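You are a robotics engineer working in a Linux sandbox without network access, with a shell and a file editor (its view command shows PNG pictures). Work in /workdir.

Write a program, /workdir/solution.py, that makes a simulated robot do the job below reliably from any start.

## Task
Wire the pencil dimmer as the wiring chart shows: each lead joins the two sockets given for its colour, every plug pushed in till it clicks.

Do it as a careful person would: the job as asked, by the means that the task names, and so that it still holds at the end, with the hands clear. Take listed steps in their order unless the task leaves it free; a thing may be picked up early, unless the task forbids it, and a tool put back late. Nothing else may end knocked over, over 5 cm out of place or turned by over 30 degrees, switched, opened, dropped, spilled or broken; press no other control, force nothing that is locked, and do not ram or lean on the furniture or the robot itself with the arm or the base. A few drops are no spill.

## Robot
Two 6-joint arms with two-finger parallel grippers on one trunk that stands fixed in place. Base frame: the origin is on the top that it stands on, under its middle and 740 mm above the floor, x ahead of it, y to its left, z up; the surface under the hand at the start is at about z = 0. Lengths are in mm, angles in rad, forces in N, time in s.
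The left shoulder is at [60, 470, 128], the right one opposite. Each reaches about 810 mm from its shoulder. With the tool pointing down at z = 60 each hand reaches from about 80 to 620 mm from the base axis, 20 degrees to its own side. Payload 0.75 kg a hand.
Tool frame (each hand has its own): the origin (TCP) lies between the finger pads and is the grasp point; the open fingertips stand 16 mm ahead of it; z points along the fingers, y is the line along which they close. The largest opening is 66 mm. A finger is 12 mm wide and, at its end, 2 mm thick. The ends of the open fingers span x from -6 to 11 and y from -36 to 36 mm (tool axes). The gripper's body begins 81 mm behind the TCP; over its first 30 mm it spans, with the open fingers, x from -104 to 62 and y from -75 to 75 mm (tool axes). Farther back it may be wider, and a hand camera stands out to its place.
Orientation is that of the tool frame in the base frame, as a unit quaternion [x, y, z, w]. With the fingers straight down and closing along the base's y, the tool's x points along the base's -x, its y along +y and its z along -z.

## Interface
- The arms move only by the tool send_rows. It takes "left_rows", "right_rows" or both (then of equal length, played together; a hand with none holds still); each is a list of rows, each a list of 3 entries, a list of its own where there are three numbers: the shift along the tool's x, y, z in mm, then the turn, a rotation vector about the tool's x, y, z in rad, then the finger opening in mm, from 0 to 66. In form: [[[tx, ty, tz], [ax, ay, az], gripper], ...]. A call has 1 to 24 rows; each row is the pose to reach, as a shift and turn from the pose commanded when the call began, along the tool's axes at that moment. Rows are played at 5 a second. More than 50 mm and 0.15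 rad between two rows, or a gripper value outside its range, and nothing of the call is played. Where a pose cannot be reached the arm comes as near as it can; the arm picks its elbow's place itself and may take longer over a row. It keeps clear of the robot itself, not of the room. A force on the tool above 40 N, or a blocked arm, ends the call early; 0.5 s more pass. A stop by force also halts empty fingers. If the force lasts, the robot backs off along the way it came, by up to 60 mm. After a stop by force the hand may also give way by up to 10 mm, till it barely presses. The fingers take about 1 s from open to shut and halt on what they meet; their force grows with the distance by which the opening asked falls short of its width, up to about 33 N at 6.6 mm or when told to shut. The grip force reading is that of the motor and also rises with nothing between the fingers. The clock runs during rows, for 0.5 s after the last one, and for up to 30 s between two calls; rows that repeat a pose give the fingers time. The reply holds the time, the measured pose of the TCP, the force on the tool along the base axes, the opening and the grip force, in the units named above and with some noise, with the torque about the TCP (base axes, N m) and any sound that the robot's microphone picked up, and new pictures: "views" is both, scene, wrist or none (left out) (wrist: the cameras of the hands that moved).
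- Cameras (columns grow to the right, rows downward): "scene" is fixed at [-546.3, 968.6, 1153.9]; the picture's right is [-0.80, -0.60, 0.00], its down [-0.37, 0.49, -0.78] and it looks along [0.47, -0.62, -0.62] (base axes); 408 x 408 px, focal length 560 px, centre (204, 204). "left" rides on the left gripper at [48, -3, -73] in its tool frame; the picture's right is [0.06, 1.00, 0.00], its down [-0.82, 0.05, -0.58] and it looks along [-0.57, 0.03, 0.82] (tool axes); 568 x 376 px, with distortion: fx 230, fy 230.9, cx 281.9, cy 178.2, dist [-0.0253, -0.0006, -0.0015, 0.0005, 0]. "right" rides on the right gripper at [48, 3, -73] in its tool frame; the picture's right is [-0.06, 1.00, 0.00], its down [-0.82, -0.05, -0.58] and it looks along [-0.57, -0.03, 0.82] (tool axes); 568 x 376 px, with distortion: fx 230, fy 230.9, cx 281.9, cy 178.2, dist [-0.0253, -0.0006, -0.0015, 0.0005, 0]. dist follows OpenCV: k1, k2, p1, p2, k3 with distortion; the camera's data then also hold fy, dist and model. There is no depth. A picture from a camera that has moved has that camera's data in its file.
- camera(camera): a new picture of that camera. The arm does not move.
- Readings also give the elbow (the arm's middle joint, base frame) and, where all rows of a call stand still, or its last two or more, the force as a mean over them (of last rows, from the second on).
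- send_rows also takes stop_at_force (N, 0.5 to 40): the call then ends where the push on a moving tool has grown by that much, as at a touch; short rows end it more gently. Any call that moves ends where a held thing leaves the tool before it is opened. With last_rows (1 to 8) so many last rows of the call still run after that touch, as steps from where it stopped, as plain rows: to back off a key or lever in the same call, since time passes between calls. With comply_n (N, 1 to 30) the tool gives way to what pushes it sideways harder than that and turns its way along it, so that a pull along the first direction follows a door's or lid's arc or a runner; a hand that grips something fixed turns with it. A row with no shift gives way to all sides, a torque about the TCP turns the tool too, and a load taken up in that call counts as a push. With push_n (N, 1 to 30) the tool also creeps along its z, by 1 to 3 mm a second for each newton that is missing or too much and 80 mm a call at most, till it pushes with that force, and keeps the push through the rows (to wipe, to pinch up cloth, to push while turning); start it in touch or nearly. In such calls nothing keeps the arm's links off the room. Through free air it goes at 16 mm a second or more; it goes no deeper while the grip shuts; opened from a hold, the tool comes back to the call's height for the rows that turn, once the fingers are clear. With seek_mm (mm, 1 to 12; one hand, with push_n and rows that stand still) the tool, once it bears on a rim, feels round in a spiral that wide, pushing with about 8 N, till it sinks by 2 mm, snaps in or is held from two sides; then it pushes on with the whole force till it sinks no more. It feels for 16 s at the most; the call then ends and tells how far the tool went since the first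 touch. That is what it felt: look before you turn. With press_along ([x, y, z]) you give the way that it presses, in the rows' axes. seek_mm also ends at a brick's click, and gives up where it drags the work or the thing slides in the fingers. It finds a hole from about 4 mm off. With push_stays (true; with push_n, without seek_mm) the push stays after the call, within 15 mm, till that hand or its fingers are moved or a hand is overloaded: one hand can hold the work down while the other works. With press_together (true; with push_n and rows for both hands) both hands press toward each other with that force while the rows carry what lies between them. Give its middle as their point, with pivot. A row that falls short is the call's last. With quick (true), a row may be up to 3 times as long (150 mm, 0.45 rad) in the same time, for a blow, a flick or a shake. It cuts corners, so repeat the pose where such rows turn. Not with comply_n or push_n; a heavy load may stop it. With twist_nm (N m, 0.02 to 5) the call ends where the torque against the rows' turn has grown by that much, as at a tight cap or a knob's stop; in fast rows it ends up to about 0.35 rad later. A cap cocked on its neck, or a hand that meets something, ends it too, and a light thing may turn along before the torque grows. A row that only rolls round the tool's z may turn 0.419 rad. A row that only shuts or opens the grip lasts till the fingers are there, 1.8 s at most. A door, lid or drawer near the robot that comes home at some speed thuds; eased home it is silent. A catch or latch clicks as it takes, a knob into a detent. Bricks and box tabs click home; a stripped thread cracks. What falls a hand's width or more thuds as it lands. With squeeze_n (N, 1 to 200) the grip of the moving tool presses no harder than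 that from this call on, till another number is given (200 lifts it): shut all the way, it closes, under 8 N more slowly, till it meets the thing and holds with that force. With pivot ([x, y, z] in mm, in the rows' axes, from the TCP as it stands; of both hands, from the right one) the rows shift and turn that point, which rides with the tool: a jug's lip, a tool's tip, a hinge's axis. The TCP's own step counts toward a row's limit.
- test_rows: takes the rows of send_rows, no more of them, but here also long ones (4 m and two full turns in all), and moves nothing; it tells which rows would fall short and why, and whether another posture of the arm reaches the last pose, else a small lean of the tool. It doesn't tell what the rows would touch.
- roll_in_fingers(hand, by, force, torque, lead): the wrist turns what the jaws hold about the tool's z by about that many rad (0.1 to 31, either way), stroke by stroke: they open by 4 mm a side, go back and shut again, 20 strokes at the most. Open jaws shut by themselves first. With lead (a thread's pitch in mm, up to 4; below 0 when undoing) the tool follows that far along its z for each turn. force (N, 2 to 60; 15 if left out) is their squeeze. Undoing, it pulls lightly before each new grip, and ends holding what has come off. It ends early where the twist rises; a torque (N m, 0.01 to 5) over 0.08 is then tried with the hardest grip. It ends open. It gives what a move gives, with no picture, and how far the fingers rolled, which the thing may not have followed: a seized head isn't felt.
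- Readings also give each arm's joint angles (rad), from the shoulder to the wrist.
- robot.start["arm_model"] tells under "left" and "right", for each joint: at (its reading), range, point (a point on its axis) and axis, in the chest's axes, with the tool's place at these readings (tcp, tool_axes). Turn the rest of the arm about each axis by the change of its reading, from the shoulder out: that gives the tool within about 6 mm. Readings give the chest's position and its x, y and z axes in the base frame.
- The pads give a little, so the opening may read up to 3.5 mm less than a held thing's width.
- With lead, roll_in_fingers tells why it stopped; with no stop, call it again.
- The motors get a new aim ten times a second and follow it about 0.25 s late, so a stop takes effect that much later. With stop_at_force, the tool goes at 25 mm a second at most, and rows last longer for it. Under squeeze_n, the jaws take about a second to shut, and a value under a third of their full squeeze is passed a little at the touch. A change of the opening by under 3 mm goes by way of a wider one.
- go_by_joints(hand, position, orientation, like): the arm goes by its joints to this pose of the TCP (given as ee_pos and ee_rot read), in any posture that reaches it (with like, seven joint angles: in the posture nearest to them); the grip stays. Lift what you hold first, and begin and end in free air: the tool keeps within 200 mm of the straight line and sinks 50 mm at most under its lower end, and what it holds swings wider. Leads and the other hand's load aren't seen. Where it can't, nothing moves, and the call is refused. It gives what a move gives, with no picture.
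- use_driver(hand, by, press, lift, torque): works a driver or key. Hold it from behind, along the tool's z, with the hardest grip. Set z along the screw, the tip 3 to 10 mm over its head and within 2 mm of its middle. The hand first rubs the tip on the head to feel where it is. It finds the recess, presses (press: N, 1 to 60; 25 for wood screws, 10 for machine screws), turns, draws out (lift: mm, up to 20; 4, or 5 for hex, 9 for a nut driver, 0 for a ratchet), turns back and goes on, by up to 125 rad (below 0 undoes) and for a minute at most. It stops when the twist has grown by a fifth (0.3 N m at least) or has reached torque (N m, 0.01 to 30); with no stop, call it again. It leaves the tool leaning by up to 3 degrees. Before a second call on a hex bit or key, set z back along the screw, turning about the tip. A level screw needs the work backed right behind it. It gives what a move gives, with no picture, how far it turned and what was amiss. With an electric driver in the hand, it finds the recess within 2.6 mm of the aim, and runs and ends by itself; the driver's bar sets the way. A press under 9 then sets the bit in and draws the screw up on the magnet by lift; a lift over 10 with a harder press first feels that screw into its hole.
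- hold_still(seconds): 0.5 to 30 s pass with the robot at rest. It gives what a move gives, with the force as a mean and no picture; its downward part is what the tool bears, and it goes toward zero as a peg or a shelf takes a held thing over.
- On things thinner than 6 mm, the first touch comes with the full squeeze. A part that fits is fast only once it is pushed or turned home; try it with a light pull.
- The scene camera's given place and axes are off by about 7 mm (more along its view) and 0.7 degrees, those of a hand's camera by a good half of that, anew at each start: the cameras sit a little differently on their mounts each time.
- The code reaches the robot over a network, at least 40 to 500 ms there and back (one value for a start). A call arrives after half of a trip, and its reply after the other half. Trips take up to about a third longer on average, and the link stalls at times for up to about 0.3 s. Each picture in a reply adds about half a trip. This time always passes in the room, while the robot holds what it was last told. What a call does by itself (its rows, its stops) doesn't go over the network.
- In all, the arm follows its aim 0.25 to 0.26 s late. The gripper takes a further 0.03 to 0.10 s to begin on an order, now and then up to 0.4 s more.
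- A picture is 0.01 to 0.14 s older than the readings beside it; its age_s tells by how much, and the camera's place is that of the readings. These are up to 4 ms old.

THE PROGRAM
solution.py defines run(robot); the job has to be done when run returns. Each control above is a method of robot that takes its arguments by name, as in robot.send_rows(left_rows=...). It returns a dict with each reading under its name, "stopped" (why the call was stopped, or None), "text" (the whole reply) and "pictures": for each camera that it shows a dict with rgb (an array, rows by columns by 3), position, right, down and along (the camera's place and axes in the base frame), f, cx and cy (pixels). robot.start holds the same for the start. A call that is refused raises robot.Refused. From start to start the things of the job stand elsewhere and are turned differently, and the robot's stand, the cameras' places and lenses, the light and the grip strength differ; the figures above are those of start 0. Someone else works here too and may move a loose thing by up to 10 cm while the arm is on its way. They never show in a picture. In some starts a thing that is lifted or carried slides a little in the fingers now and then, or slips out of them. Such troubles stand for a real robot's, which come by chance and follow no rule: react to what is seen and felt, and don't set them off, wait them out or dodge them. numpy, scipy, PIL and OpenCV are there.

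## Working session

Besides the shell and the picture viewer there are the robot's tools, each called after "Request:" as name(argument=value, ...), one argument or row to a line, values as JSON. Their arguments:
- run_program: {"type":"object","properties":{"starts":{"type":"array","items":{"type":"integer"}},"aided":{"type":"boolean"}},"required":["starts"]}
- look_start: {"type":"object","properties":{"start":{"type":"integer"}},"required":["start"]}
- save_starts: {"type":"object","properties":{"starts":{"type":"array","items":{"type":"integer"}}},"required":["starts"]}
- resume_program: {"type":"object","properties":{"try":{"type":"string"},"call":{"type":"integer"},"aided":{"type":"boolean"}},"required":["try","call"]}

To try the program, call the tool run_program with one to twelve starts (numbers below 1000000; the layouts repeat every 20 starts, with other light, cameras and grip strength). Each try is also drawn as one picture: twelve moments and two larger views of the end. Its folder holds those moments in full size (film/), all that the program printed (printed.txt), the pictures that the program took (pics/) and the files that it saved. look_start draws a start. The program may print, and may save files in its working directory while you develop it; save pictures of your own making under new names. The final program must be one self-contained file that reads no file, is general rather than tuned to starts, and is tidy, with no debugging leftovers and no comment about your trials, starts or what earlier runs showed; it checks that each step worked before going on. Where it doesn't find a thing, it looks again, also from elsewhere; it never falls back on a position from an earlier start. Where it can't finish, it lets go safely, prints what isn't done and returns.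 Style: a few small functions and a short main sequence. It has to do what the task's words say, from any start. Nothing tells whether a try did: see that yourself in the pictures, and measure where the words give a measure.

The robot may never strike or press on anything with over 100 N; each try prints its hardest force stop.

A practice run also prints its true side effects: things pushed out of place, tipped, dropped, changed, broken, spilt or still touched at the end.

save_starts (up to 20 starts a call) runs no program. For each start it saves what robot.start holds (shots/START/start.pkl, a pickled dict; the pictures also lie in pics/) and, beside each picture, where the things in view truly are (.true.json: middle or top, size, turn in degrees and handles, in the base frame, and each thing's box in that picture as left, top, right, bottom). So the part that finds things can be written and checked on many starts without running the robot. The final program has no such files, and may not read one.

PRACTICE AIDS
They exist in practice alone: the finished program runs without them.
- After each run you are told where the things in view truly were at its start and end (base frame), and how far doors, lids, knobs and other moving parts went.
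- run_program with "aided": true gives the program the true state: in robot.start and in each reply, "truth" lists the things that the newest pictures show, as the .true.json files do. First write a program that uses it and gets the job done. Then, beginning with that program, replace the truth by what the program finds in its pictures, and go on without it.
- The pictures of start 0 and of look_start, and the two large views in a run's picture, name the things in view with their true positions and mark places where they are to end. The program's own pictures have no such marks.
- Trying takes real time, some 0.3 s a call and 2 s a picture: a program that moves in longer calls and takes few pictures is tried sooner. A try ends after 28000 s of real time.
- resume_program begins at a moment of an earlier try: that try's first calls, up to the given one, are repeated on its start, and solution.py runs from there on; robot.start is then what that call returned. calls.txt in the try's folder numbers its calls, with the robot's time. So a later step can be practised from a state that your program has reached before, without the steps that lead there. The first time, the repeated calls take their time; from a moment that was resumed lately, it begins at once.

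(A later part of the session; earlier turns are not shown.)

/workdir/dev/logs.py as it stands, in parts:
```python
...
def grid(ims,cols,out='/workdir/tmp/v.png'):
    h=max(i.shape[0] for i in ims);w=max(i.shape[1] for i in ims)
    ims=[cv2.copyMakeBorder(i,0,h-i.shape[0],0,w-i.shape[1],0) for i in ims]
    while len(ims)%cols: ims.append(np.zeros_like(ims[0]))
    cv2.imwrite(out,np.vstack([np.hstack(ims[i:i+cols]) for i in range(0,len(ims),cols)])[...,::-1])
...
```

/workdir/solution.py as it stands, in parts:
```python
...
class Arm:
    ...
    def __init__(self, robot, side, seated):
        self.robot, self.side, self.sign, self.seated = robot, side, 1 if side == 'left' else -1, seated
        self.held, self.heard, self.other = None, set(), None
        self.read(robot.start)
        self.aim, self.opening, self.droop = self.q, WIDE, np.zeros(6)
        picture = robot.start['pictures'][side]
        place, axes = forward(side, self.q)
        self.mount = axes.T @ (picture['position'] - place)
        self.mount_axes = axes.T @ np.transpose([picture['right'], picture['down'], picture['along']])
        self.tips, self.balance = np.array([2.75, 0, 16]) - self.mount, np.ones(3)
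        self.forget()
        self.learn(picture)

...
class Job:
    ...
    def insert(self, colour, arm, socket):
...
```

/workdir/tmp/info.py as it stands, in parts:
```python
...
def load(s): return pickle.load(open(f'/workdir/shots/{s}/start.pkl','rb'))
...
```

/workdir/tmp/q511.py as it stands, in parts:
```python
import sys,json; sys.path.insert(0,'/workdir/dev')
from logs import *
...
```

Request:
run_program(
  starts=[600,1202,2604,3308,4709,5110,6211,7712,8815,9917,10426,11645],
)

```text
start 600: the program ran to its end; ended at 937 s after 615 calls; force stops 0; side effects: none; picture: runs/039_start600/film.png
truly, at the start (base frame, mm): red patch lead middle [237.0, 240.0, 15.0]; red banana plug middle [216.0, 147.0, 18.0], turned 178.0 degrees; red banana plug middle [258.0, 147.0, 18.0], turned 178.0 degrees; yellow patch lead middle [237.0, -429.0, 15.0]; yellow banana plug middle [216.0, -336.0, 18.0], turned 178.0 degrees; yellow banana plug middle [258.0, -336.0, 18.0], turned 178.0 degrees; green patch lead middle [335.0, 240.0, 15.0]; green banana plug middle [314.0, 147.0, 18.0], turned 178.0 degrees; green banana plug middle [356.0, 147.0, 18.0], turned 178.0 degrees; blue patch lead middle [335.0, -430.0, 15.0]; blue banana plug middle [314.0, -336.0, 18.0], turned 178.0 degrees; blue banana plug middle [356.0, -336.0, 18.0], turned 178.0 degrees; orange patch lead middle [433.0, 240.0, 15.0]; orange banana plug middle [412.0, 147.0, 18.0], turned 178.0 degrees; orange banana plug middle [454.0, 147.0, 18.0], turned 178.0 degrees; black patch lead middle [433.0, -429.0, 15.0]
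truly, at the end (base frame, mm): red patch lead middle [343.0, 30.0, 118.0]; red banana plug middle [367.0, 54.0, 46.0], turned 150.0 degrees; red banana plug middle [303.0, 55.0, 46.0], turned -88.0 degrees; yellow patch lead middle [345.0, -75.0, 85.0]; yellow banana plug middle [303.0, -5.0, 46.0], turned 147.0 degrees; yellow banana plug middle [303.0, -125.0, 46.0], turned 1.0 degrees; green patch lead middle [329.0, -122.0, 68.0]; green banana plug middle [303.0, -65.0, 46.0], turned 178.0 degrees; green banana plug middle [302.0, -185.0, 46.0], turned -5.0 degrees; blue patch lead middle [344.0, -220.0, 120.0]; blue banana plug middle [366.0, -246.0, 46.0], turned 25.0 degrees; blue banana plug middle [302.0, -245.0, 46.0], turned -74.0 degrees; orange patch lead middle [404.0, -122.0, 65.0]; orange banana plug middle [367.0, -65.0, 46.0], turned 147.0 degrees; orange banana plug middle [366.0, -185.0, 46.0], turned -10.0 degrees; black patch lead middle [403.0, -75.0, 68.0]
Not wired: nothing

start 1202: the program ran to its end; ended at 844 s after 621 calls; force stops 0; side effects: none; picture: runs/039_start1202/film.png
truly, at the start (base frame, mm): red patch lead middle [237.0, 240.0, 15.0]; red banana plug middle [216.0, 146.0, 18.0], turned 178.0 degrees; red banana plug middle [258.0, 146.0, 18.0], turned 178.0 degrees; yellow patch lead middle [237.0, -430.0, 15.0]; yellow banana plug middle [216.0, -336.0, 18.0], turned 178.0 degrees; yellow banana plug middle [258.0, -336.0, 18.0], turned 178.0 degrees; green patch lead middle [335.0, 240.0, 15.0]; green banana plug middle [314.0, 146.0, 18.0], turned 178.0 degrees; green banana plug middle [356.0, 146.0, 18.0], turned 178.0 degrees; blue patch lead middle [335.0, -430.0, 15.0]; blue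 banana plug middle [314.0, -336.0, 18.0], turned 178.0 degrees; blue banana plug middle [356.0, -336.0, 18.0], turned 178.0 degrees; orange patch lead middle [433.0, 240.0, 15.0]; orange banana plug middle [412.0, 146.0, 18.0], turned 178.0 degrees; orange banana plug middle [454.0, 146.0, 18.0], turned 178.0 degrees; black patch lead middle [433.0, -430.0, 15.0]
truly, at the end (base frame, mm): red patch lead middle [343.0, 31.0, 121.0]; red banana plug middle [367.0, 55.0, 46.0], turned 149.0 degrees; red banana plug middle [303.0, 55.0, 46.0], turned -92.0 degrees; yellow patch lead middle [344.0, -76.0, 85.0]; yellow banana plug middle [303.0, -5.0, 46.0], turned 143.0 degrees; yellow banana plug middle [303.0, -125.0, 46.0], turned 0.0 degrees; green patch lead middle [331.0, -123.0, 68.0]; green banana plug middle [303.0, -65.0, 46.0], turned 179.0 degrees; green banana plug middle [303.0, -185.0, 46.0], turned -11.0 degrees; blue patch lead middle [346.0, -219.0, 117.0]; blue banana plug middle [367.0, -245.0, 46.0], turned 27.0 degrees; blue banana plug middle [303.0, -245.0, 46.0], turned -76.0 degrees; orange patch lead middle [405.0, -121.0, 65.0]; orange banana plug middle [367.0, -65.0, 46.0], turned 149.0 degrees; orange banana plug middle [367.0, -185.0, 46.0], turned -12.0 degrees; black patch lead middle [392.0, -87.0, 77.0]
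Not wired: nothing

start 2604: the program ran to its end; ended at 838 s after 619 calls; force stops 0; side effects: none; picture: runs/039_start2604/film.png
truly, at the start (base frame, mm): red patch lead middle [237.0, 240.0, 15.0]; red banana plug middle [216.0, 147.0, 18.0], turned 178.0 degrees; red banana plug middle [258.0, 147.0, 18.0], turned 178.0 degrees; yellow patch lead middle [237.0, -429.0, 15.0]; yellow banana plug middle [258.0, -336.0, 18.0], turned 178.0 degrees; green patch lead middle [335.0, 240.0, 15.0]; green banana plug middle [314.0, 147.0, 18.0], turned 178.0 degrees; green banana plug middle [356.0, 147.0, 18.0], turned 178.0 degrees; blue patch lead middle [335.0, -430.0, 15.0]; blue banana plug middle [314.0, -336.0, 18.0], turned 178.0 degrees; blue banana plug middle [356.0, -336.0, 18.0], turned 178.0 degrees; orange patch lead middle [433.0, 240.0, 15.0]; orange banana plug middle [412.0, 147.0, 18.0], turned 178.0 degrees; orange banana plug middle [454.0, 147.0, 18.0], turned 178.0 degrees; black patch lead middle [433.0, -429.0, 15.0]; black banana plug middle [412.0, -336.0, 18.0], turned 178.0 degrees
truly, at the end (base frame, mm): red patch lead middle [343.0, 31.0, 122.0]; red banana plug middle [366.0, 56.0, 46.0], turned 149.0 degrees; red banana plug middle [302.0, 55.0, 46.0], turned -94.0 degrees; yellow patch lead middle [343.0, -75.0, 86.0]; yellow banana plug middle [302.0, -5.0, 46.0], turned 144.0 degrees; yellow banana plug middle [302.0, -125.0, 46.0], turned 1.0 degrees; green patch lead middle [329.0, -122.0, 67.0]; green banana plug middle [302.0, -65.0, 46.0], turned 178.0 degrees; green banana plug middle [302.0, -185.0, 46.0], turned -2.0 degrees; blue patch lead middle [342.0, -219.0, 120.0]; blue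 banana plug middle [367.0, -244.0, 46.0], turned 27.0 degrees; blue banana plug middle [303.0, -245.0, 46.0], turned -73.0 degrees; orange patch lead middle [404.0, -121.0, 65.0]; orange banana plug middle [366.0, -64.0, 46.0], turned 149.0 degrees; orange banana plug middle [366.0, -184.0, 46.0], turned -13.0 degrees; black patch lead middle [391.0, -87.0, 76.0]
Not wired: nothing

start 3308: the program ran to its end; ended at 1001 s after 620 calls; force stops 0; side effects: none; picture: runs/039_start3308/film.png
truly, at the start (base frame, mm): red patch lead middle [237.0, 240.0, 15.0]; red banana plug middle [216.0, 146.0, 18.0], turned 178.0 degrees; red banana plug middle [258.0, 146.0, 18.0], turned 178.0 degrees; yellow patch lead middle [237.0, -430.0, 15.0]; yellow banana plug middle [216.0, -336.0, 18.0], turned 178.0 degrees; yellow banana plug middle [258.0, -336.0, 18.0], turned 178.0 degrees; green patch lead middle [335.0, 240.0, 15.0]; green banana plug middle [314.0, 146.0, 18.0], turned 178.0 degrees; green banana plug middle [356.0, 146.0, 18.0], turned 178.0 degrees; blue patch lead middle [335.0, -430.0, 15.0]; blue banana plug middle [314.0, -336.0, 18.0], turned 178.0 degrees; blue banana plug middle [356.0, -336.0, 18.0], turned 178.0 degrees; orange patch lead middle [433.0, 240.0, 15.0]; orange banana plug middle [412.0, 146.0, 18.0], turned 178.0 degrees; orange banana plug middle [454.0, 146.0, 18.0], turned 178.0 degrees; black patch lead middle [433.0, -430.0, 15.0]
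truly, at the end (base frame, mm): red patch lead middle [343.0, 31.0, 121.0]; red banana plug middle [367.0, 55.0, 46.0], turned 149.0 degrees; red banana plug middle [302.0, 55.0, 46.0], turned -92.0 degrees; yellow patch lead middle [344.0, -76.0, 85.0]; yellow banana plug middle [303.0, -5.0, 46.0], turned 146.0 degrees; green patch lead middle [333.0, -125.0, 68.0]; green banana plug middle [303.0, -65.0, 46.0], turned 180.0 degrees; green banana plug middle [303.0, -185.0, 46.0], turned -14.0 degrees; blue patch lead middle [345.0, -216.0, 118.0]; blue banana plug middle [367.0, -245.0, 46.0], turned 26.0 degrees; blue banana plug middle [303.0, -245.0, 46.0], turned -51.0 degrees; orange patch lead middle [404.0, -122.0, 65.0]; orange banana plug middle [367.0, -65.0, 46.0], turned 149.0 degrees; orange banana plug middle [367.0, -185.0, 46.0], turned -11.0 degrees; black patch lead middle [393.0, -89.0, 81.0]; black banana plug middle [367.0, -125.0, 46.0], turned 30.0 degrees
Not wired: nothing

start 4709: the program ran to its end; ended at 1176 s after 682 calls; force stops 0; side effects: none; picture: runs/039_start4709/film.png
truly, at the start (base frame, mm): red patch lead middle [237.0, 240.0, 15.0]; red banana plug middle [216.0, 146.0, 18.0], turned 178.0 degrees; red banana plug middle [258.0, 146.0, 18.0], turned 178.0 degrees; yellow patch lead middle [237.0, -430.0, 15.0]; yellow banana plug middle [216.0, -336.0, 18.0], turned 178.0 degrees; yellow banana plug middle [258.0, -336.0, 18.0], turned 178.0 degrees; green patch lead middle [335.0, 240.0, 15.0]; green banana plug middle [314.0, 146.0, 18.0], turned 178.0 degrees; green banana plug middle [356.0, 146.0, 18.0], turned 178.0 degrees; blue patch lead middle [335.0, -430.0, 15.0];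 blue banana plug middle [314.0, -336.0, 18.0], turned 178.0 degrees; blue banana plug middle [356.0, -336.0, 18.0], turned 178.0 degrees; orange patch lead middle [433.0, 240.0, 15.0]; orange banana plug middle [412.0, 146.0, 18.0], turned 178.0 degrees; orange banana plug middle [454.0, 146.0, 18.0], turned 178.0 degrees; black patch lead middle [433.0, -430.0, 15.0]
truly, at the end (base frame, mm): red patch lead middle [337.0, 39.0, 124.0]; red banana plug middle [366.0, 55.0, 46.0], turned 149.0 degrees; red banana plug middle [302.0, 55.0, 46.0], turned -90.0 degrees; yellow patch lead middle [344.0, -74.0, 85.0]; yellow banana plug middle [302.0, -5.0, 46.0], turned 147.0 degrees; yellow banana plug middle [302.0, -125.0, 46.0], turned 1.0 degrees; green patch lead middle [329.0, -122.0, 67.0]; green banana plug middle [302.0, -65.0, 46.0], turned 180.0 degrees; green banana plug middle [302.0, -185.0, 46.0], turned -5.0 degrees; blue patch lead middle [345.0, -217.0, 118.0]; blue banana plug middle [366.0, -245.0, 46.0], turned 27.0 degrees; blue banana plug middle [302.0, -245.0, 46.0], turned -66.0 degrees; orange patch lead middle [404.0, -120.0, 64.0]; orange banana plug middle [366.0, -65.0, 46.0], turned 149.0 degrees; orange banana plug middle [366.0, -185.0, 46.0], turned -12.0 degrees; black patch lead middle [395.0, -85.0, 76.0]
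Not wired: nothing

start 5110: the program ran to its end; ended at 818 s after 628 calls; force stops 0; side effects: none; picture: runs/039_start5110/film.png
truly, at the start (base frame, mm): red patch lead middle [237.0, 240.0, 15.0]; red banana plug middle [216.0, 147.0, 18.0], turned 178.0 degrees; red banana plug middle [258.0, 147.0, 18.0], turned 178.0 degrees; yellow patch lead middle [237.0, -429.0, 15.0]; yellow banana plug middle [216.0, -336.0, 18.0], turned 178.0 degrees; yellow banana plug middle [258.0, -336.0, 18.0], turned 178.0 degrees; green patch lead middle [335.0, 240.0, 15.0]; green banana plug middle [314.0, 147.0, 18.0], turned 178.0 degrees; green banana plug middle [356.0, 147.0, 18.0], turned 178.0 degrees; blue patch lead middle [335.0, -430.0, 15.0]; blue banana plug middle [314.0, -336.0, 18.0], turned 178.0 degrees; blue banana plug middle [356.0, -336.0, 18.0], turned 178.0 degrees; orange patch lead middle [433.0, 240.0, 15.0]; orange banana plug middle [412.0, 147.0, 18.0], turned 178.0 degrees; orange banana plug middle [454.0, 147.0, 18.0], turned 178.0 degrees; black patch lead middle [433.0, -429.0, 15.0]
truly, at the end (base frame, mm): red patch lead middle [346.0, 24.0, 111.0]; red banana plug middle [366.0, 56.0, 46.0], turned 149.0 degrees; red banana plug middle [302.0, 56.0, 46.0], turned -144.0 degrees; yellow patch lead middle [344.0, -75.0, 86.0]; yellow banana plug middle [302.0, -5.0, 46.0], turned 147.0 degrees; yellow banana plug middle [303.0, -125.0, 46.0], turned 0.0 degrees; green patch lead middle [331.0, -123.0, 68.0]; green banana plug middle [303.0, -65.0, 46.0], turned 179.0 degrees; green banana plug middle [303.0, -185.0, 46.0], turned -13.0 degrees; blue patch lead middle [345.0, -217.0, 115.0];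 blue banana plug middle [367.0, -244.0, 46.0], turned 20.0 degrees; blue banana plug middle [303.0, -245.0, 46.0], turned -74.0 degrees; orange patch lead middle [405.0, -121.0, 66.0]; orange banana plug middle [367.0, -64.0, 46.0], turned 147.0 degrees; orange banana plug middle [367.0, -184.0, 46.0], turned -13.0 degrees; black patch lead middle [393.0, -88.0, 82.0]
Not wired: nothing

start 6211: the program ran to its end; ended at 1123 s after 619 calls; force stops 0; side effects: none; picture: runs/039_start6211/film.png
truly, at the start (base frame, mm): red patch lead middle [237.0, 190.0, 15.0]; red banana plug middle [216.0, 97.0, 18.0], turned 178.0 degrees; red banana plug middle [258.0, 97.0, 18.0], turned 178.0 degrees; yellow patch lead middle [237.0, -479.0, 15.0]; yellow banana plug middle [216.0, -386.0, 18.0], turned 178.0 degrees; yellow banana plug middle [258.0, -386.0, 18.0], turned 178.0 degrees; green patch lead middle [335.0, 190.0, 15.0]; green banana plug middle [314.0, 97.0, 18.0], turned 178.0 degrees; green banana plug middle [356.0, 97.0, 18.0], turned 178.0 degrees; blue patch lead middle [335.0, -480.0, 15.0]; blue banana plug middle [314.0, -386.0, 18.0], turned 178.0 degrees; blue banana plug middle [356.0, -386.0, 18.0], turned 178.0 degrees; orange patch lead middle [433.0, 190.0, 15.0]; orange banana plug middle [412.0, 97.0, 18.0], turned 178.0 degrees; orange banana plug middle [454.0, 97.0, 18.0], turned 178.0 degrees; black patch lead middle [433.0, -479.0, 15.0]
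truly, at the end (base frame, mm): red patch lead middle [343.0, -25.0, 117.0]; red banana plug middle [366.0, 5.0, 46.0], turned 148.0 degrees; red banana plug middle [302.0, 5.0, 46.0], turned -140.0 degrees; yellow patch lead middle [345.0, -124.0, 85.0]; yellow banana plug middle [302.0, -55.0, 46.0], turned 148.0 degrees; yellow banana plug middle [302.0, -175.0, 46.0], turned 1.0 degrees; green patch lead middle [326.0, -182.0, 65.0]; green banana plug middle [302.0, -115.0, 46.0], turned 96.0 degrees; green banana plug middle [302.0, -235.0, 46.0], turned -19.0 degrees; blue patch lead middle [341.0, -273.0, 120.0]; blue banana plug middle [366.0, -295.0, 46.0], turned 22.0 degrees; blue banana plug middle [302.0, -295.0, 46.0], turned -103.0 degrees; orange patch lead middle [404.0, -172.0, 65.0]; orange banana plug middle [366.0, -115.0, 46.0], turned 149.0 degrees; orange banana plug middle [366.0, -235.0, 46.0], turned -16.0 degrees; black patch lead middle [402.0, -124.0, 67.0]
Not wired: nothing

start 7712: the program ran to its end; ended at 921 s after 613 calls; force stops 0; side effects: none; picture: runs/039_start7712/film.png
truly, at the start (base frame, mm): red patch lead middle [237.0, 240.0, 15.0]; red banana plug middle [216.0, 146.0, 18.0], turned 178.0 degrees; red banana plug middle [258.0, 146.0, 18.0], turned 178.0 degrees; yellow patch lead middle [237.0, -430.0, 15.0]; yellow banana plug middle [216.0, -336.0, 18.0], turned 178.0 degrees; yellow banana plug middle [258.0, -336.0, 18.0], turned 178.0 degrees; green patch lead middle [335.0, 240.0, 15.0]; green banana plug middle [314.0, 146.0, 18.0], turned 178.0 degrees; green banana plug middle [356.0, 146.0, 18.0], turned 178.0 degrees; blue patch lead middle [335.0, -430.0, 15.0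]; blue banana plug middle [314.0, -336.0, 18.0], turned 178.0 degrees; blue banana plug middle [356.0, -336.0, 18.0], turned 178.0 degrees; orange patch lead middle [433.0, 240.0, 15.0]; orange banana plug middle [412.0, 146.0, 18.0], turned 178.0 degrees; orange banana plug middle [454.0, 146.0, 18.0], turned 178.0 degrees; black patch lead middle [433.0, -430.0, 15.0]
truly, at the end (base frame, mm): red patch lead middle [344.0, 29.0, 120.0]; red banana plug middle [367.0, 55.0, 46.0], turned 148.0 degrees; red banana plug middle [303.0, 55.0, 46.0], turned -95.0 degrees; yellow patch lead middle [345.0, -74.0, 85.0]; yellow banana plug middle [303.0, -5.0, 46.0], turned 145.0 degrees; yellow banana plug middle [303.0, -125.0, 46.0], turned 1.0 degrees; green patch lead middle [330.0, -123.0, 68.0]; green banana plug middle [303.0, -65.0, 46.0], turned 179.0 degrees; green banana plug middle [303.0, -185.0, 46.0], turned -9.0 degrees; blue patch lead middle [340.0, -224.0, 122.0]; blue banana plug middle [367.0, -245.0, 46.0], turned 25.0 degrees; blue banana plug middle [303.0, -245.0, 46.0], turned -97.0 degrees; orange patch lead middle [404.0, -122.0, 65.0]; orange banana plug middle [367.0, -65.0, 46.0], turned 148.0 degrees; orange banana plug middle [367.0, -185.0, 46.0], turned -12.0 degrees; black patch lead middle [403.0, -74.0, 68.0]
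Not wired: nothing

start 8815: the program ran to its end; ended at 852 s after 615 calls; force stops 0; side effects: none; picture: runs/039_start8815/film.png
truly, at the start (base frame, mm): red patch lead middle [236.0, 236.0, 15.0]; red banana plug middle [215.0, 143.0, 18.0], turned 178.0 degrees; red banana plug middle [257.0, 143.0, 18.0], turned 178.0 degrees; yellow patch lead middle [233.0, -433.0, 15.0]; yellow banana plug middle [213.0, -340.0, 18.0], turned 178.0 degrees; yellow banana plug middle [255.0, -340.0, 18.0], turned 178.0 degrees; green patch lead middle [334.0, 236.0, 15.0]; green banana plug middle [313.0, 143.0, 18.0], turned 178.0 degrees; green banana plug middle [355.0, 143.0, 18.0], turned 178.0 degrees; blue patch lead middle [331.0, -434.0, 15.0]; blue banana plug middle [311.0, -340.0, 18.0], turned 178.0 degrees; blue banana plug middle [353.0, -340.0, 18.0], turned 178.0 degrees; orange patch lead middle [432.0, 235.0, 15.0]; orange banana plug middle [411.0, 142.0, 18.0], turned 178.0 degrees; orange banana plug middle [453.0, 142.0, 18.0], turned 178.0 degrees; black patch lead middle [429.0, -434.0, 15.0]
truly, at the end (base frame, mm): red patch lead middle [341.0, 29.0, 124.0]; red banana plug middle [365.0, 51.0, 46.0], turned 149.0 degrees; red banana plug middle [301.0, 51.0, 46.0], turned -90.0 degrees; yellow patch lead middle [341.0, -79.0, 86.0]; yellow banana plug middle [301.0, -9.0, 46.0], turned 144.0 degrees; yellow banana plug middle [300.0, -129.0, 46.0], turned -1.0 degrees; green patch lead middle [322.0, -136.0, 65.0]; green banana plug middle [300.0, -69.0, 46.0], turned 91.0 degrees; green banana plug middle [299.0, -189.0, 46.0], turned -10.0 degrees; blue patch lead middle [341.0, -222.0, 121.0];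 blue banana plug middle [363.0, -249.0, 46.0], turned 24.0 degrees; blue banana plug middle [299.0, -249.0, 46.0], turned -53.0 degrees; orange patch lead middle [402.0, -126.0, 66.0]; orange banana plug middle [364.0, -69.0, 46.0], turned 149.0 degrees; orange banana plug middle [364.0, -189.0, 46.0], turned -11.0 degrees; black patch lead middle [390.0, -93.0, 81.0]
Not wired: nothing

start 9917: the program ran to its end; ended at 979 s after 638 calls; force stops 0; side effects: none; picture: runs/039_start9917/film.png
truly, at the start (base frame, mm): red patch lead middle [237.0, 240.0, 15.0]; red banana plug middle [216.0, 146.0, 18.0], turned 178.0 degrees; red banana plug middle [258.0, 146.0, 18.0], turned 178.0 degrees; yellow patch lead middle [237.0, -430.0, 15.0]; yellow banana plug middle [216.0, -336.0, 18.0], turned 178.0 degrees; yellow banana plug middle [258.0, -336.0, 18.0], turned 178.0 degrees; green patch lead middle [335.0, 240.0, 15.0]; green banana plug middle [314.0, 146.0, 18.0], turned 178.0 degrees; green banana plug middle [356.0, 146.0, 18.0], turned 178.0 degrees; blue patch lead middle [335.0, -430.0, 15.0]; blue banana plug middle [314.0, -336.0, 18.0], turned 178.0 degrees; blue banana plug middle [356.0, -336.0, 18.0], turned 178.0 degrees; orange patch lead middle [433.0, 240.0, 15.0]; orange banana plug middle [412.0, 146.0, 18.0], turned 178.0 degrees; orange banana plug middle [454.0, 146.0, 18.0], turned 178.0 degrees; black patch lead middle [433.0, -430.0, 15.0]
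truly, at the end (base frame, mm): red patch lead middle [323.0, 73.0, 112.0]; red banana plug middle [303.0, 55.0, 46.0], turned -3.0 degrees; red banana plug middle [367.0, 54.0, 46.0], turned 150.0 degrees; yellow patch lead middle [344.0, -76.0, 81.0]; yellow banana plug middle [303.0, -5.0, 46.0], turned 148.0 degrees; yellow banana plug middle [303.0, -125.0, 46.0], turned 0.0 degrees; green patch lead middle [325.0, -132.0, 65.0]; green banana plug middle [303.0, -65.0, 46.0], turned 92.0 degrees; green banana plug middle [302.0, -185.0, 46.0], turned -9.0 degrees; blue patch lead middle [341.0, -219.0, 123.0]; blue banana plug middle [366.0, -246.0, 46.0], turned 26.0 degrees; blue banana plug middle [302.0, -245.0, 46.0], turned -60.0 degrees; orange patch lead middle [378.0, -144.0, 65.0]; orange banana plug middle [367.0, -66.0, 46.0], turned 31.0 degrees; orange banana plug middle [366.0, -186.0, 46.0], turned -35.0 degrees; black patch lead middle [392.0, -88.0, 75.0]
Not wired: nothing

start 10426: the program ran to its end; ended at 1072 s after 626 calls; force stops 0; side effects: none; picture: runs/039_start10426/film.png
truly, at the start (base frame, mm): red patch lead middle [237.0, 190.0, 15.0]; red banana plug middle [216.0, 97.0, 18.0], turned 178.0 degrees; red banana plug middle [258.0, 97.0, 18.0], turned 178.0 degrees; yellow patch lead middle [237.0, -479.0, 15.0]; yellow banana plug middle [216.0, -386.0, 18.0], turned 178.0 degrees; yellow banana plug middle [258.0, -386.0, 18.0], turned 178.0 degrees; green patch lead middle [335.0, 190.0, 15.0]; green banana plug middle [314.0, 97.0, 18.0], turned 178.0 degrees; green banana plug middle [356.0, 97.0, 18.0], turned 178.0 degrees; blue patch lead middle [335.0, -480.0, 15.0]; blue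 banana plug middle [314.0, -386.0, 18.0], turned 178.0 degrees; blue banana plug middle [356.0, -386.0, 18.0], turned 178.0 degrees; orange patch lead middle [433.0, 190.0, 15.0]; orange banana plug middle [412.0, 97.0, 18.0], turned 178.0 degrees; orange banana plug middle [454.0, 97.0, 18.0], turned 178.0 degrees; black patch lead middle [433.0, -479.0, 15.0]
truly, at the end (base frame, mm): red patch lead middle [346.0, -27.0, 112.0]; red banana plug middle [367.0, 5.0, 46.0], turned 148.0 degrees; red banana plug middle [303.0, 5.0, 46.0], turned -141.0 degrees; yellow patch lead middle [344.0, -125.0, 85.0]; yellow banana plug middle [303.0, -55.0, 46.0], turned 147.0 degrees; yellow banana plug middle [303.0, -175.0, 46.0], turned 5.0 degrees; green patch lead middle [326.0, -182.0, 65.0]; green banana plug middle [303.0, -115.0, 46.0], turned 96.0 degrees; green banana plug middle [302.0, -235.0, 46.0], turned -21.0 degrees; blue patch lead middle [346.0, -263.0, 110.0]; blue banana plug middle [366.0, -295.0, 46.0], turned 20.0 degrees; blue banana plug middle [302.0, -295.0, 46.0], turned -33.0 degrees; orange patch lead middle [405.0, -172.0, 65.0]; orange banana plug middle [367.0, -115.0, 46.0], turned 149.0 degrees; orange banana plug middle [367.0, -235.0, 46.0], turned -16.0 degrees; black patch lead middle [394.0, -139.0, 81.0]
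Not wired: nothing

start 11645: the program ran to its end; ended at 942 s after 621 calls; force stops 0; side effects: none; picture: runs/039_start11645/film.png
truly, at the start (base frame, mm): red patch lead middle [237.0, 290.0, 15.0]; red banana plug middle [216.0, 196.0, 18.0], turned 178.0 degrees; red banana plug middle [258.0, 196.0, 18.0], turned 178.0 degrees; yellow patch lead middle [237.0, -380.0, 15.0]; yellow banana plug middle [216.0, -286.0, 18.0], turned 178.0 degrees; yellow banana plug middle [258.0, -286.0, 18.0], turned 178.0 degrees; green patch lead middle [335.0, 290.0, 15.0]; green banana plug middle [314.0, 196.0, 18.0], turned 178.0 degrees; green banana plug middle [356.0, 196.0, 18.0], turned 178.0 degrees; blue patch lead middle [335.0, -380.0, 15.0]; blue banana plug middle [314.0, -286.0, 18.0], turned 178.0 degrees; blue banana plug middle [356.0, -286.0, 18.0], turned 178.0 degrees; orange patch lead middle [433.0, 290.0, 15.0]; orange banana plug middle [412.0, 196.0, 18.0], turned 178.0 degrees; orange banana plug middle [454.0, 196.0, 18.0], turned 178.0 degrees; black patch lead middle [433.0, -380.0, 15.0]
truly, at the end (base frame, mm): red patch lead middle [343.0, 80.0, 120.0]; red banana plug middle [367.0, 105.0, 46.0], turned 148.0 degrees; red banana plug middle [303.0, 105.0, 46.0], turned -94.0 degrees; yellow patch lead middle [332.0, -23.0, 66.0]; yellow banana plug middle [303.0, -75.0, 46.0], turned 140.0 degrees; yellow banana plug middle [303.0, 45.0, 46.0], turned -123.0 degrees; green patch lead middle [330.0, -73.0, 68.0]; green banana plug middle [303.0, -15.0, 46.0], turned 179.0 degrees; green banana plug middle [302.0, -135.0, 46.0], turned -7.0 degrees; blue patch lead middle [344.0, -167.0, 115.0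]; blue banana plug middle [366.0, -195.0, 46.0], turned 26.0 degrees; blue banana plug middle [302.0, -195.0, 46.0], turned -65.0 degrees; orange patch lead middle [404.0, -73.0, 65.0]; orange banana plug middle [367.0, -15.0, 46.0], turned 147.0 degrees; black patch lead middle [394.0, -40.0, 82.0]; black banana plug middle [367.0, -75.0, 46.0], turned 29.0 degrees
Not wired: nothing
```

```bash
cd /workdir && cmp solution.py tmp/final_v4.py && cat > tmp/blk.py <<'E'
import sys,json; sys.path.insert(0,'/workdir/dev')
from logs import *
Y={6211:-145,10426:-145,11645:-45,8815:-99}
ims=[]
for s in [600,1202,2604,3308,4709,5110,6211,7712,8815,9917,10426,11645]:
    fs=sorted(glob.glob(f'runs/039_start{s}/pics/*.json'))[-42:]
    for name,dy in (('2',90),('4',-30)):
        P=np.array([367,Y.get(s,-95)+dy,44.]); c=[]
        for f in fs:
            p=json.load(open(f)); d=P-np.array(p['position']); v=np.array([p['right'],p['down'],p['along']])@d
            if v[2]<30: continue
            u=v[:2]/v[2]*p['f']+[p['cx'],p['cy']]
            if 45<u[0]<523 and 25<u[1]<135: c.append((np.linalg.norm(d)-1.0*d[2],f,u))
        _,f,u=min(c,key=lambda x:x[0])
        im=cv2.imread(f[:-4]+'png')[...,::-1]
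        im=cv2.resize(cv2.getRectSubPix(np.ascontiguousarray(im),(120,110),tuple(map(float,u)))[::-1,::-1],None,fx=1.8,fy=1.8,interpolation=cv2.INTER_CUBIC)
        cv2.putText(im,f'{s} s{name}',(3,14),0,.5,(0,255,255),1); ims.append(im)
grid(ims,6)
E
python3 tmp/blk.py
```

```text
(no output)
```

View /workdir/tmp/v.png

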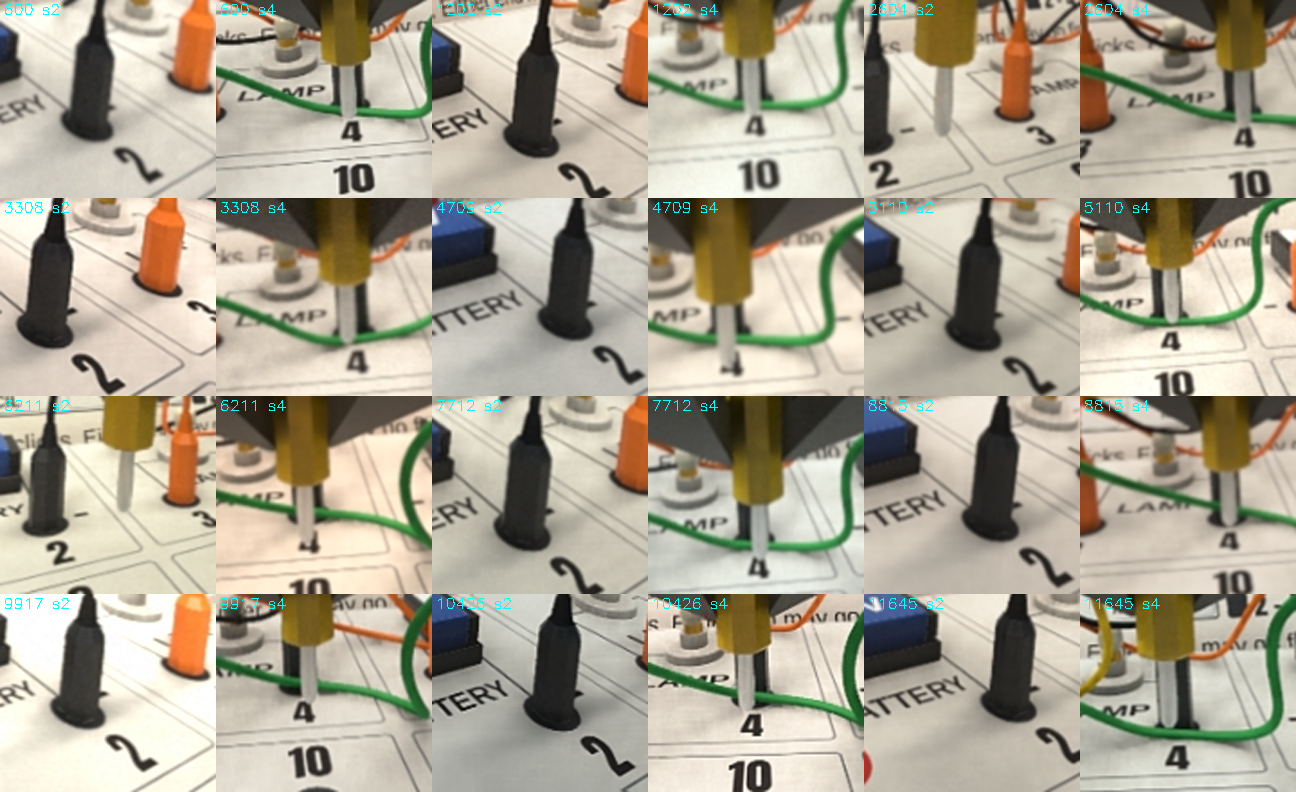

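```bash
cd /workdir && sed -i "s/\[-42:\]/[-28:]/; s/(('2',90),('4',-30))/(('4',-30),)/; s/25<u\[1\]<135/20<u[1]<150 and abs(u[0]-p['cx'])>40/" tmp/blk.py && sed -i 's/(120,110)/(80,74)/; s/fx=1.8,fy=1.8/fx=2.7,fy=2.7/' tmp/blk.py && python3 tmp/blk.py
```

```text
(no output)
```

View /workdir/tmp/v.png

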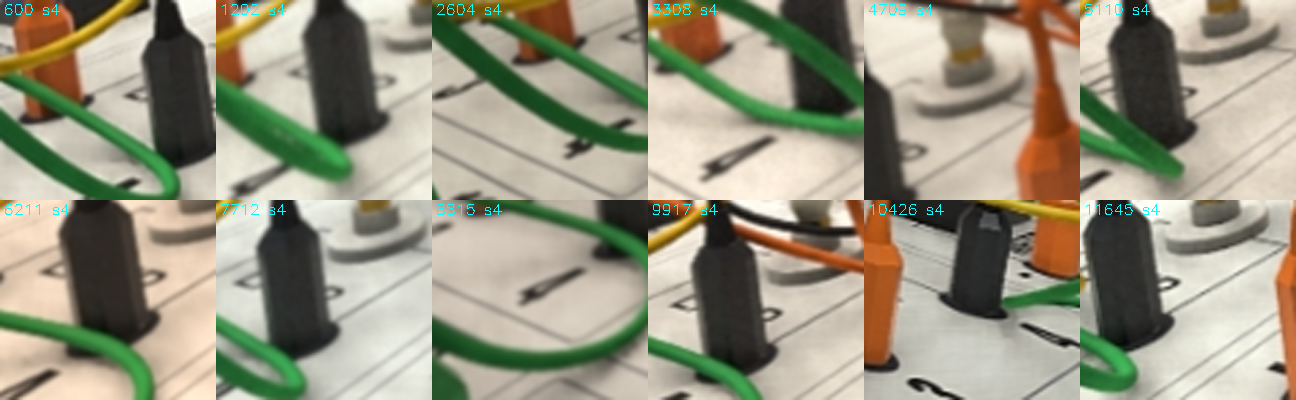

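```bash
cd /workdir && sed -i 's/for s in \[600.*\]:/for s in [2604,4709,8815]:/; s/(80,74)/(170,150)/; s/fx=2.7,fy=2.7/fx=2.3,fy=2.3/; s/grid(ims,6)/grid(ims,3)/' tmp/blk.py && python3 tmp/blk.py; cmp solution.py runs/039_start600/solution.py && echo same
```

```text
same
```

View /workdir/tmp/v.png

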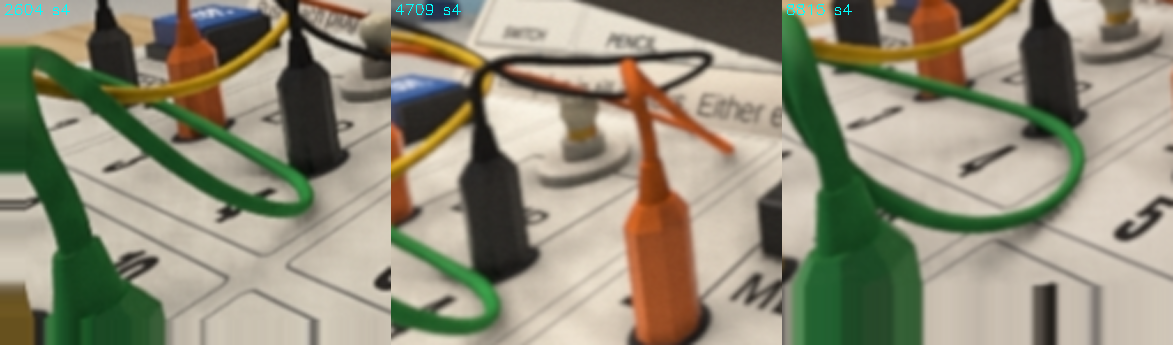

